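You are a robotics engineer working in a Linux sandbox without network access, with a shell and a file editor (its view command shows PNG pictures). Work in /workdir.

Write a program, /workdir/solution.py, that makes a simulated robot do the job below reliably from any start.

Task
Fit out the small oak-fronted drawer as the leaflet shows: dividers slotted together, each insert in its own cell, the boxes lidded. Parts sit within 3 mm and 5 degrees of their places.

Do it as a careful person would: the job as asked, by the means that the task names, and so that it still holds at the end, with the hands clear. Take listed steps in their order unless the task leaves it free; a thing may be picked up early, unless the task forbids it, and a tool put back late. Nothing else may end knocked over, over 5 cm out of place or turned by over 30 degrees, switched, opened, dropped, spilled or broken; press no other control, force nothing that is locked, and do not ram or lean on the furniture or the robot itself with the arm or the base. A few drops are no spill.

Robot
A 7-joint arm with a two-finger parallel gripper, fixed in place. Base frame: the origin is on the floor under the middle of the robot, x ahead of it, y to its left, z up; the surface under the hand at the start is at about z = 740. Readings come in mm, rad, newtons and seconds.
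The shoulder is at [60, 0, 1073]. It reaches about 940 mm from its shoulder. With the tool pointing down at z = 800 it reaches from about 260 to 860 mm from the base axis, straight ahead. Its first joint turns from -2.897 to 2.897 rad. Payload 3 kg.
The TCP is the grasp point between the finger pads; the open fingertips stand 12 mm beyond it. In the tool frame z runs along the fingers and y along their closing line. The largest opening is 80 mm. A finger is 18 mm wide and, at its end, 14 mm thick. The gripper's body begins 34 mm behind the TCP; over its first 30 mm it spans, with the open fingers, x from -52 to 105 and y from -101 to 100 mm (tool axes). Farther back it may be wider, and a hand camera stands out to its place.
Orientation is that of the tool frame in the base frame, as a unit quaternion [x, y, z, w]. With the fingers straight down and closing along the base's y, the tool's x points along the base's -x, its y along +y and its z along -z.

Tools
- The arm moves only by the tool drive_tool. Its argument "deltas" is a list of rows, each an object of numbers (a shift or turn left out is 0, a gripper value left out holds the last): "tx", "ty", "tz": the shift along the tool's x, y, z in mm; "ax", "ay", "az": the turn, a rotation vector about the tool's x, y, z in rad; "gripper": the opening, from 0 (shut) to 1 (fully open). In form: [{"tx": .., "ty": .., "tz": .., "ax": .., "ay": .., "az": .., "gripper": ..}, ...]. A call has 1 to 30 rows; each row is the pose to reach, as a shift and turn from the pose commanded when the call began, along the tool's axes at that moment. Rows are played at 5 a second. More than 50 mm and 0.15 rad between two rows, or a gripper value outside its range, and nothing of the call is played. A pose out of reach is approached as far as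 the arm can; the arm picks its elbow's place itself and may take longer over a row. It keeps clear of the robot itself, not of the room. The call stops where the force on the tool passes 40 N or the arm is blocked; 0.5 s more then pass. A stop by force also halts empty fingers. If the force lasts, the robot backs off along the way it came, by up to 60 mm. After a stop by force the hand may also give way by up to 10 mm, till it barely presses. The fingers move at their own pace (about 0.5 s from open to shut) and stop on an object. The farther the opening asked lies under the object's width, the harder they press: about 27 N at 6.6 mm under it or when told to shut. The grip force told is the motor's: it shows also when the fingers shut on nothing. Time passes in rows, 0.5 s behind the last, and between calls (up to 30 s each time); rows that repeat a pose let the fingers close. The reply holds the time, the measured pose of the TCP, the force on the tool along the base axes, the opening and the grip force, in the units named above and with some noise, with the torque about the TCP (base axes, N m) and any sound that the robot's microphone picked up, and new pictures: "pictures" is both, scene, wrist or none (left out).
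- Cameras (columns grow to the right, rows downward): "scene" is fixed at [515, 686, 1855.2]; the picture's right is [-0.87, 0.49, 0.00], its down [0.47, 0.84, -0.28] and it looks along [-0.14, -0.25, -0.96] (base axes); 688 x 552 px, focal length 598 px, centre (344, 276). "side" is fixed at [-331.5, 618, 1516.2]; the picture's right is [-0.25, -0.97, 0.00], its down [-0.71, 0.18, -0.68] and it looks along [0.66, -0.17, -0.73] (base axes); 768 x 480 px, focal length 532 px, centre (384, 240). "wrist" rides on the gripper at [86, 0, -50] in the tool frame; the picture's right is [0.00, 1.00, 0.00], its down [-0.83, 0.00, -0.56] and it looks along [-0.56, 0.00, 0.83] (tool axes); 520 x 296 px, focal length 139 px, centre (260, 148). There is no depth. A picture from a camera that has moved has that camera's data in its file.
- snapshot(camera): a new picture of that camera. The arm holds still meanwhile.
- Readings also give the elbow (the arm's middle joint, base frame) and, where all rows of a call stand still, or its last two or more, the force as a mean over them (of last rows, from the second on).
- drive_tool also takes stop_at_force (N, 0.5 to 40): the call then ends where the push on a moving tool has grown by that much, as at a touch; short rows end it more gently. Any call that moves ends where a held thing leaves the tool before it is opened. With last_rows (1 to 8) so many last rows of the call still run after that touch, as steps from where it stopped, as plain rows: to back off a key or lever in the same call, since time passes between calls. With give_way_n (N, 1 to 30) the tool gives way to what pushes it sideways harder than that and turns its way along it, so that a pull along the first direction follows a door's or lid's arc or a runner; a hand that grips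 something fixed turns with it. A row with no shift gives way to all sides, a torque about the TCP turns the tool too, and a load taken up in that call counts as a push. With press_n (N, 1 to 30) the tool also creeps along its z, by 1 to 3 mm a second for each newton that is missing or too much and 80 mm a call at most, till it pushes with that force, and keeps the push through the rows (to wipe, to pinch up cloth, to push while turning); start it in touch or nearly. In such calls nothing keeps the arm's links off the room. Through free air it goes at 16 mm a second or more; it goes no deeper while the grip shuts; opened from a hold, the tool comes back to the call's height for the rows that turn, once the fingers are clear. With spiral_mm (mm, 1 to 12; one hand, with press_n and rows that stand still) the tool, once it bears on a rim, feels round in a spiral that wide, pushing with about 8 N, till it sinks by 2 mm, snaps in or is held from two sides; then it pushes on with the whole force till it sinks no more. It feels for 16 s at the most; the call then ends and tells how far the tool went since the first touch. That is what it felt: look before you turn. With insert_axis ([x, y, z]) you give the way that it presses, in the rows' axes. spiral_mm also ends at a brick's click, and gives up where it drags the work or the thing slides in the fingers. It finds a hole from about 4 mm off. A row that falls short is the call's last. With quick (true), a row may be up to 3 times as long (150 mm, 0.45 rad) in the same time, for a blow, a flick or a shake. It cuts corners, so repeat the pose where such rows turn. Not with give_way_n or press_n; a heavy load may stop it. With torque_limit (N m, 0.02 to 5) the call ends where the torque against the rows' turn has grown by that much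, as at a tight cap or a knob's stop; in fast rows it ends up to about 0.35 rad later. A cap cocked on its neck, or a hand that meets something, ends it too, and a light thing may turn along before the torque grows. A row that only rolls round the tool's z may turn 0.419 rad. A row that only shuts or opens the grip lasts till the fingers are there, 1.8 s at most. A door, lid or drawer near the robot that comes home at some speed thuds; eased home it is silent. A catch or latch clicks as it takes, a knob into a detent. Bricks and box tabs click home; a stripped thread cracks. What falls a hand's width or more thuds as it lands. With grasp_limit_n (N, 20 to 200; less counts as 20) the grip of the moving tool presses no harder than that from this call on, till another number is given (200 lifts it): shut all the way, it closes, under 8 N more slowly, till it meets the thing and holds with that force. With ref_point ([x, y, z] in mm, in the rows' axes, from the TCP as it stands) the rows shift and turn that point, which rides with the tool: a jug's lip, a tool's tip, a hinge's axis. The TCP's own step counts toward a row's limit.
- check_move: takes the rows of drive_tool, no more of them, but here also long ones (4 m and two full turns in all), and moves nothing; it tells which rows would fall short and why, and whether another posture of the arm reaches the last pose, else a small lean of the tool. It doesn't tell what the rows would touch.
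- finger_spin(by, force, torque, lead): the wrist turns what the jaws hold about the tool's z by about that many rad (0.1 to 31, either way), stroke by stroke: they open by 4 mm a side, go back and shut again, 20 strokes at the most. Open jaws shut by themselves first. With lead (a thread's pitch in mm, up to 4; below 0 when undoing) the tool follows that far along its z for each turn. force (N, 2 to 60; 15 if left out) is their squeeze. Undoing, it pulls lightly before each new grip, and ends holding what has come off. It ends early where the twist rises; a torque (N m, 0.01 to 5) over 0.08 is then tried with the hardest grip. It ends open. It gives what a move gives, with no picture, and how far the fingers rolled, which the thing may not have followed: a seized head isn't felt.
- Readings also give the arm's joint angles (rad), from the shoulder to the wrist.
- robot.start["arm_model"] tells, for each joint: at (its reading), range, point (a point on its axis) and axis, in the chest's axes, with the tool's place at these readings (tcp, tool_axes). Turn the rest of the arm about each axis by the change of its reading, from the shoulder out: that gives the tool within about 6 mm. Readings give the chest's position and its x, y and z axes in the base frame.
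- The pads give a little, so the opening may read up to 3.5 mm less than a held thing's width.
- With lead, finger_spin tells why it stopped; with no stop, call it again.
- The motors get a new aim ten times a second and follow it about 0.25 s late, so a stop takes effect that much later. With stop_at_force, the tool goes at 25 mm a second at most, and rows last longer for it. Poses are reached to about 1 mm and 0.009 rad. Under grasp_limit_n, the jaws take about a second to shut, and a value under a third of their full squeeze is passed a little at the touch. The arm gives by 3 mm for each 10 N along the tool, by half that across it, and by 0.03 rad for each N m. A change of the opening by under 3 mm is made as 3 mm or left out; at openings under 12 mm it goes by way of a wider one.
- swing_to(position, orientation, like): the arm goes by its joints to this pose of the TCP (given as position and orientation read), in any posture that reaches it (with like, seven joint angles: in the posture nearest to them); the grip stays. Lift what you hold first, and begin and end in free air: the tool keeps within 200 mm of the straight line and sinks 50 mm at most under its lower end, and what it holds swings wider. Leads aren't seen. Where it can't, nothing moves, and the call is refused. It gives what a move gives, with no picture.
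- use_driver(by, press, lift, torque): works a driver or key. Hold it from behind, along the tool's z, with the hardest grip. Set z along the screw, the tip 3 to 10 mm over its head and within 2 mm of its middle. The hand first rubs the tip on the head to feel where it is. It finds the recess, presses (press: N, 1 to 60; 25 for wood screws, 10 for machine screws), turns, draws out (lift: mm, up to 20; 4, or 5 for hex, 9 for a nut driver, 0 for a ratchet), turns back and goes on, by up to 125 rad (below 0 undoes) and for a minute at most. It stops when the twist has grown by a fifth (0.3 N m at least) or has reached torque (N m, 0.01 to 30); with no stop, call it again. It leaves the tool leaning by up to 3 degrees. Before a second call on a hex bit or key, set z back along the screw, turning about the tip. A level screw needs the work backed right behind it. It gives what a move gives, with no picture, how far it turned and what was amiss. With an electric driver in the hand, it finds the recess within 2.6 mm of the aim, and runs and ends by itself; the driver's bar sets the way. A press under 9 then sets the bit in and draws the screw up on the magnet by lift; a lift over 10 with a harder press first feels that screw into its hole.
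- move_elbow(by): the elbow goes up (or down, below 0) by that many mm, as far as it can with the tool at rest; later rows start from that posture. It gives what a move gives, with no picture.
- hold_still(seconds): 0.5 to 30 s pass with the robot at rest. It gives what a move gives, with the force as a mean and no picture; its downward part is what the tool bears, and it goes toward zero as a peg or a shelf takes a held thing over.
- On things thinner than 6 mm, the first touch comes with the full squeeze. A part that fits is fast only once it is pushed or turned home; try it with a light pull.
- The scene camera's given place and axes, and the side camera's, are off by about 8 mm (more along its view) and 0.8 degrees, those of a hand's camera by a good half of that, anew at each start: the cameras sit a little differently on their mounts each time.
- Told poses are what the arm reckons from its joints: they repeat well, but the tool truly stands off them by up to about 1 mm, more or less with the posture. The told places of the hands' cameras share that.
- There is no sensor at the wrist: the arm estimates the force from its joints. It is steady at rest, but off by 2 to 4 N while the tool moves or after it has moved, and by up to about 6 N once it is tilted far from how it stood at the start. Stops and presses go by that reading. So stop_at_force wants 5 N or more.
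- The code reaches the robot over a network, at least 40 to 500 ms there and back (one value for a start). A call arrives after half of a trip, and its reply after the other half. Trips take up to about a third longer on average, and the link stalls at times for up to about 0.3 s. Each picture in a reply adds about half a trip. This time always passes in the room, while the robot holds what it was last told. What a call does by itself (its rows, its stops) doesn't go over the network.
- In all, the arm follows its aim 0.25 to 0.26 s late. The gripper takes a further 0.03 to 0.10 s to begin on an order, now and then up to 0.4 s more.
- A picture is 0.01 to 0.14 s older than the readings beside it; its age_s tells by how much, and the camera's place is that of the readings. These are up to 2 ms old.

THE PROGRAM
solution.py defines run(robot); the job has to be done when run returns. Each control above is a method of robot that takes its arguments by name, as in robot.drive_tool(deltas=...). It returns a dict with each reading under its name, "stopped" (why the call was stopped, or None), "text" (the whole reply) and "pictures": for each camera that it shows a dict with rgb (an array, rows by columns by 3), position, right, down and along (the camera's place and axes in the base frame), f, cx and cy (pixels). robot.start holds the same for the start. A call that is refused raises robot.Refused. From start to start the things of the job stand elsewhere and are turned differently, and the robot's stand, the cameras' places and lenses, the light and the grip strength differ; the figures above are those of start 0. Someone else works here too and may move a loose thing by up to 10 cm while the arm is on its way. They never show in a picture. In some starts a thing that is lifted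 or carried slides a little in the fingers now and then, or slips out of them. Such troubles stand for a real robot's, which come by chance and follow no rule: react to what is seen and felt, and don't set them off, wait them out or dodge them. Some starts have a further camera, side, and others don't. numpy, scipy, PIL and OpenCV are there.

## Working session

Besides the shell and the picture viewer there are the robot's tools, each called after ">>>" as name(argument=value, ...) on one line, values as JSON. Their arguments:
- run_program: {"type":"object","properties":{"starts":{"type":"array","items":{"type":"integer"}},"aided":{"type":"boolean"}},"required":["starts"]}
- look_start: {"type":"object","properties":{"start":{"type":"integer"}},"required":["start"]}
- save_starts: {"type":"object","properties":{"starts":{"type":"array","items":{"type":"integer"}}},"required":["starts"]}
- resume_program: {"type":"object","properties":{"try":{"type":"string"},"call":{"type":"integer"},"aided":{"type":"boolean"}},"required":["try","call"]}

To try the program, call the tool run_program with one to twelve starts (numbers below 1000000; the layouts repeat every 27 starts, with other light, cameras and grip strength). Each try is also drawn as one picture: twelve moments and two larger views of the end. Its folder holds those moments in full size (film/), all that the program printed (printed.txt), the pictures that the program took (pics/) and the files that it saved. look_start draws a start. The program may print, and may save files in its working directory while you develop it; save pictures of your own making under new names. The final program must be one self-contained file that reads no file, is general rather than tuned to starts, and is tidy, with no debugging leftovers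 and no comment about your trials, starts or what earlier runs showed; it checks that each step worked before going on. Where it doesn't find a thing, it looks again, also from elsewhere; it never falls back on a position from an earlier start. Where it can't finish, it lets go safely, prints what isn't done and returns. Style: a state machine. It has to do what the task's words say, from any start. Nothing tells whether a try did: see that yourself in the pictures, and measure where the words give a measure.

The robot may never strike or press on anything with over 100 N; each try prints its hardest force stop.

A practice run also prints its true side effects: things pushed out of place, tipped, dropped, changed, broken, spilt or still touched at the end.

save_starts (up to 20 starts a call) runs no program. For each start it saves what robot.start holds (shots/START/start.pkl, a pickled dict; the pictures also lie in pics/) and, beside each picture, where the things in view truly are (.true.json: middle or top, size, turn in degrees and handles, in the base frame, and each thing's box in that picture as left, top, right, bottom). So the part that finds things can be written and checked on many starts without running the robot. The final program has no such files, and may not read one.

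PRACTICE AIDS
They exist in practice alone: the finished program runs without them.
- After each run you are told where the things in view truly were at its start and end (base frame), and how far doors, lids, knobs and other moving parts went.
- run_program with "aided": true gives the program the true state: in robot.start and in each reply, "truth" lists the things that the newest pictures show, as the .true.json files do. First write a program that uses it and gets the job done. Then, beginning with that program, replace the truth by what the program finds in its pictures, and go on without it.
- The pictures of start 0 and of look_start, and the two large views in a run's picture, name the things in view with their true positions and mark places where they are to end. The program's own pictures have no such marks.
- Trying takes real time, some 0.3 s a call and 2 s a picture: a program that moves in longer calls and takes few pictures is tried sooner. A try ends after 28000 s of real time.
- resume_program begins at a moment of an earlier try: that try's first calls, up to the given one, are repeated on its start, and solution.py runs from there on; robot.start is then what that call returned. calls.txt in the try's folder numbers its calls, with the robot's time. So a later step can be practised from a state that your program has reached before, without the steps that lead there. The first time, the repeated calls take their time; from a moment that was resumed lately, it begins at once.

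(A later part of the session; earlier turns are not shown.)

View /workdir/v/a.png

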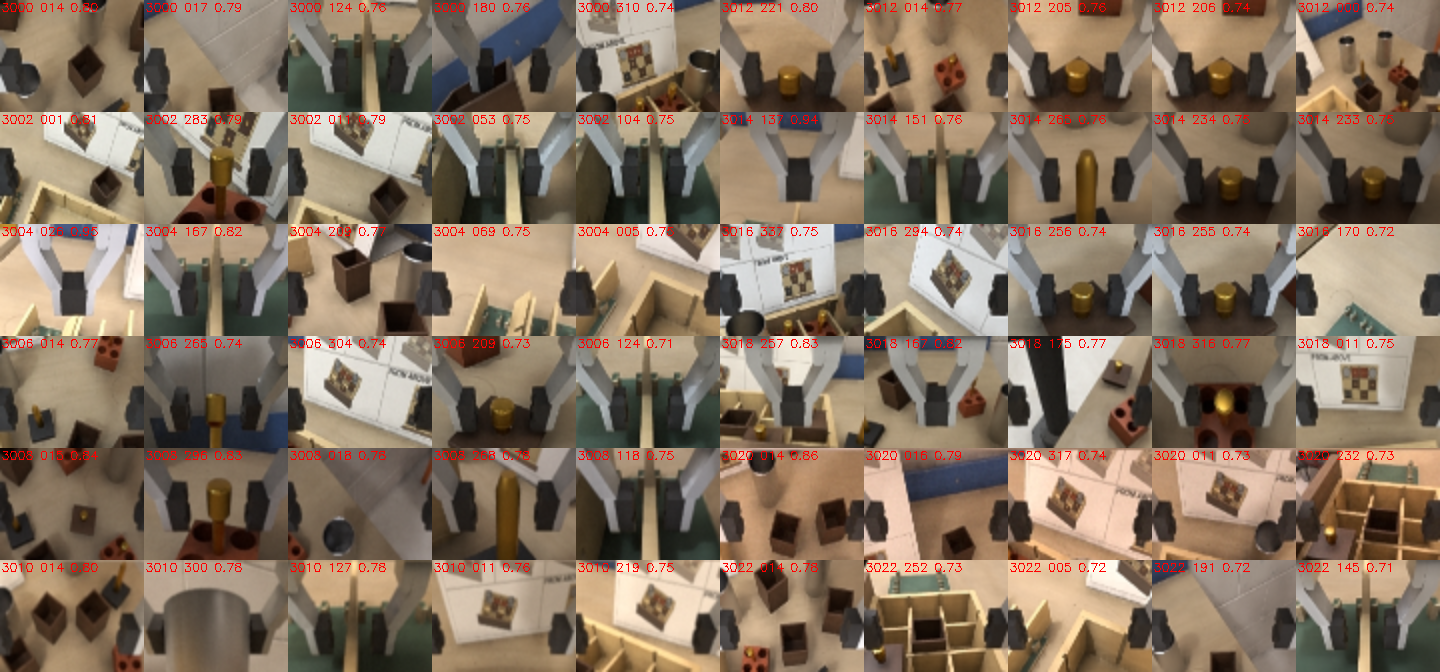

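```bash
cd /workdir && cmp solution.py runs/040_start3022/solution.py && md5sum solution.py && grep -c "^SLIP" runs/03[89]_*/dbg.txt | awk -F: '{n+=$2} END {print n" slips in the 24 earlier tries"}'
```

```text
9a33d59f1163f93e75d73044da6c6c05  solution.py
14 slips in the 24 earlier tries
```

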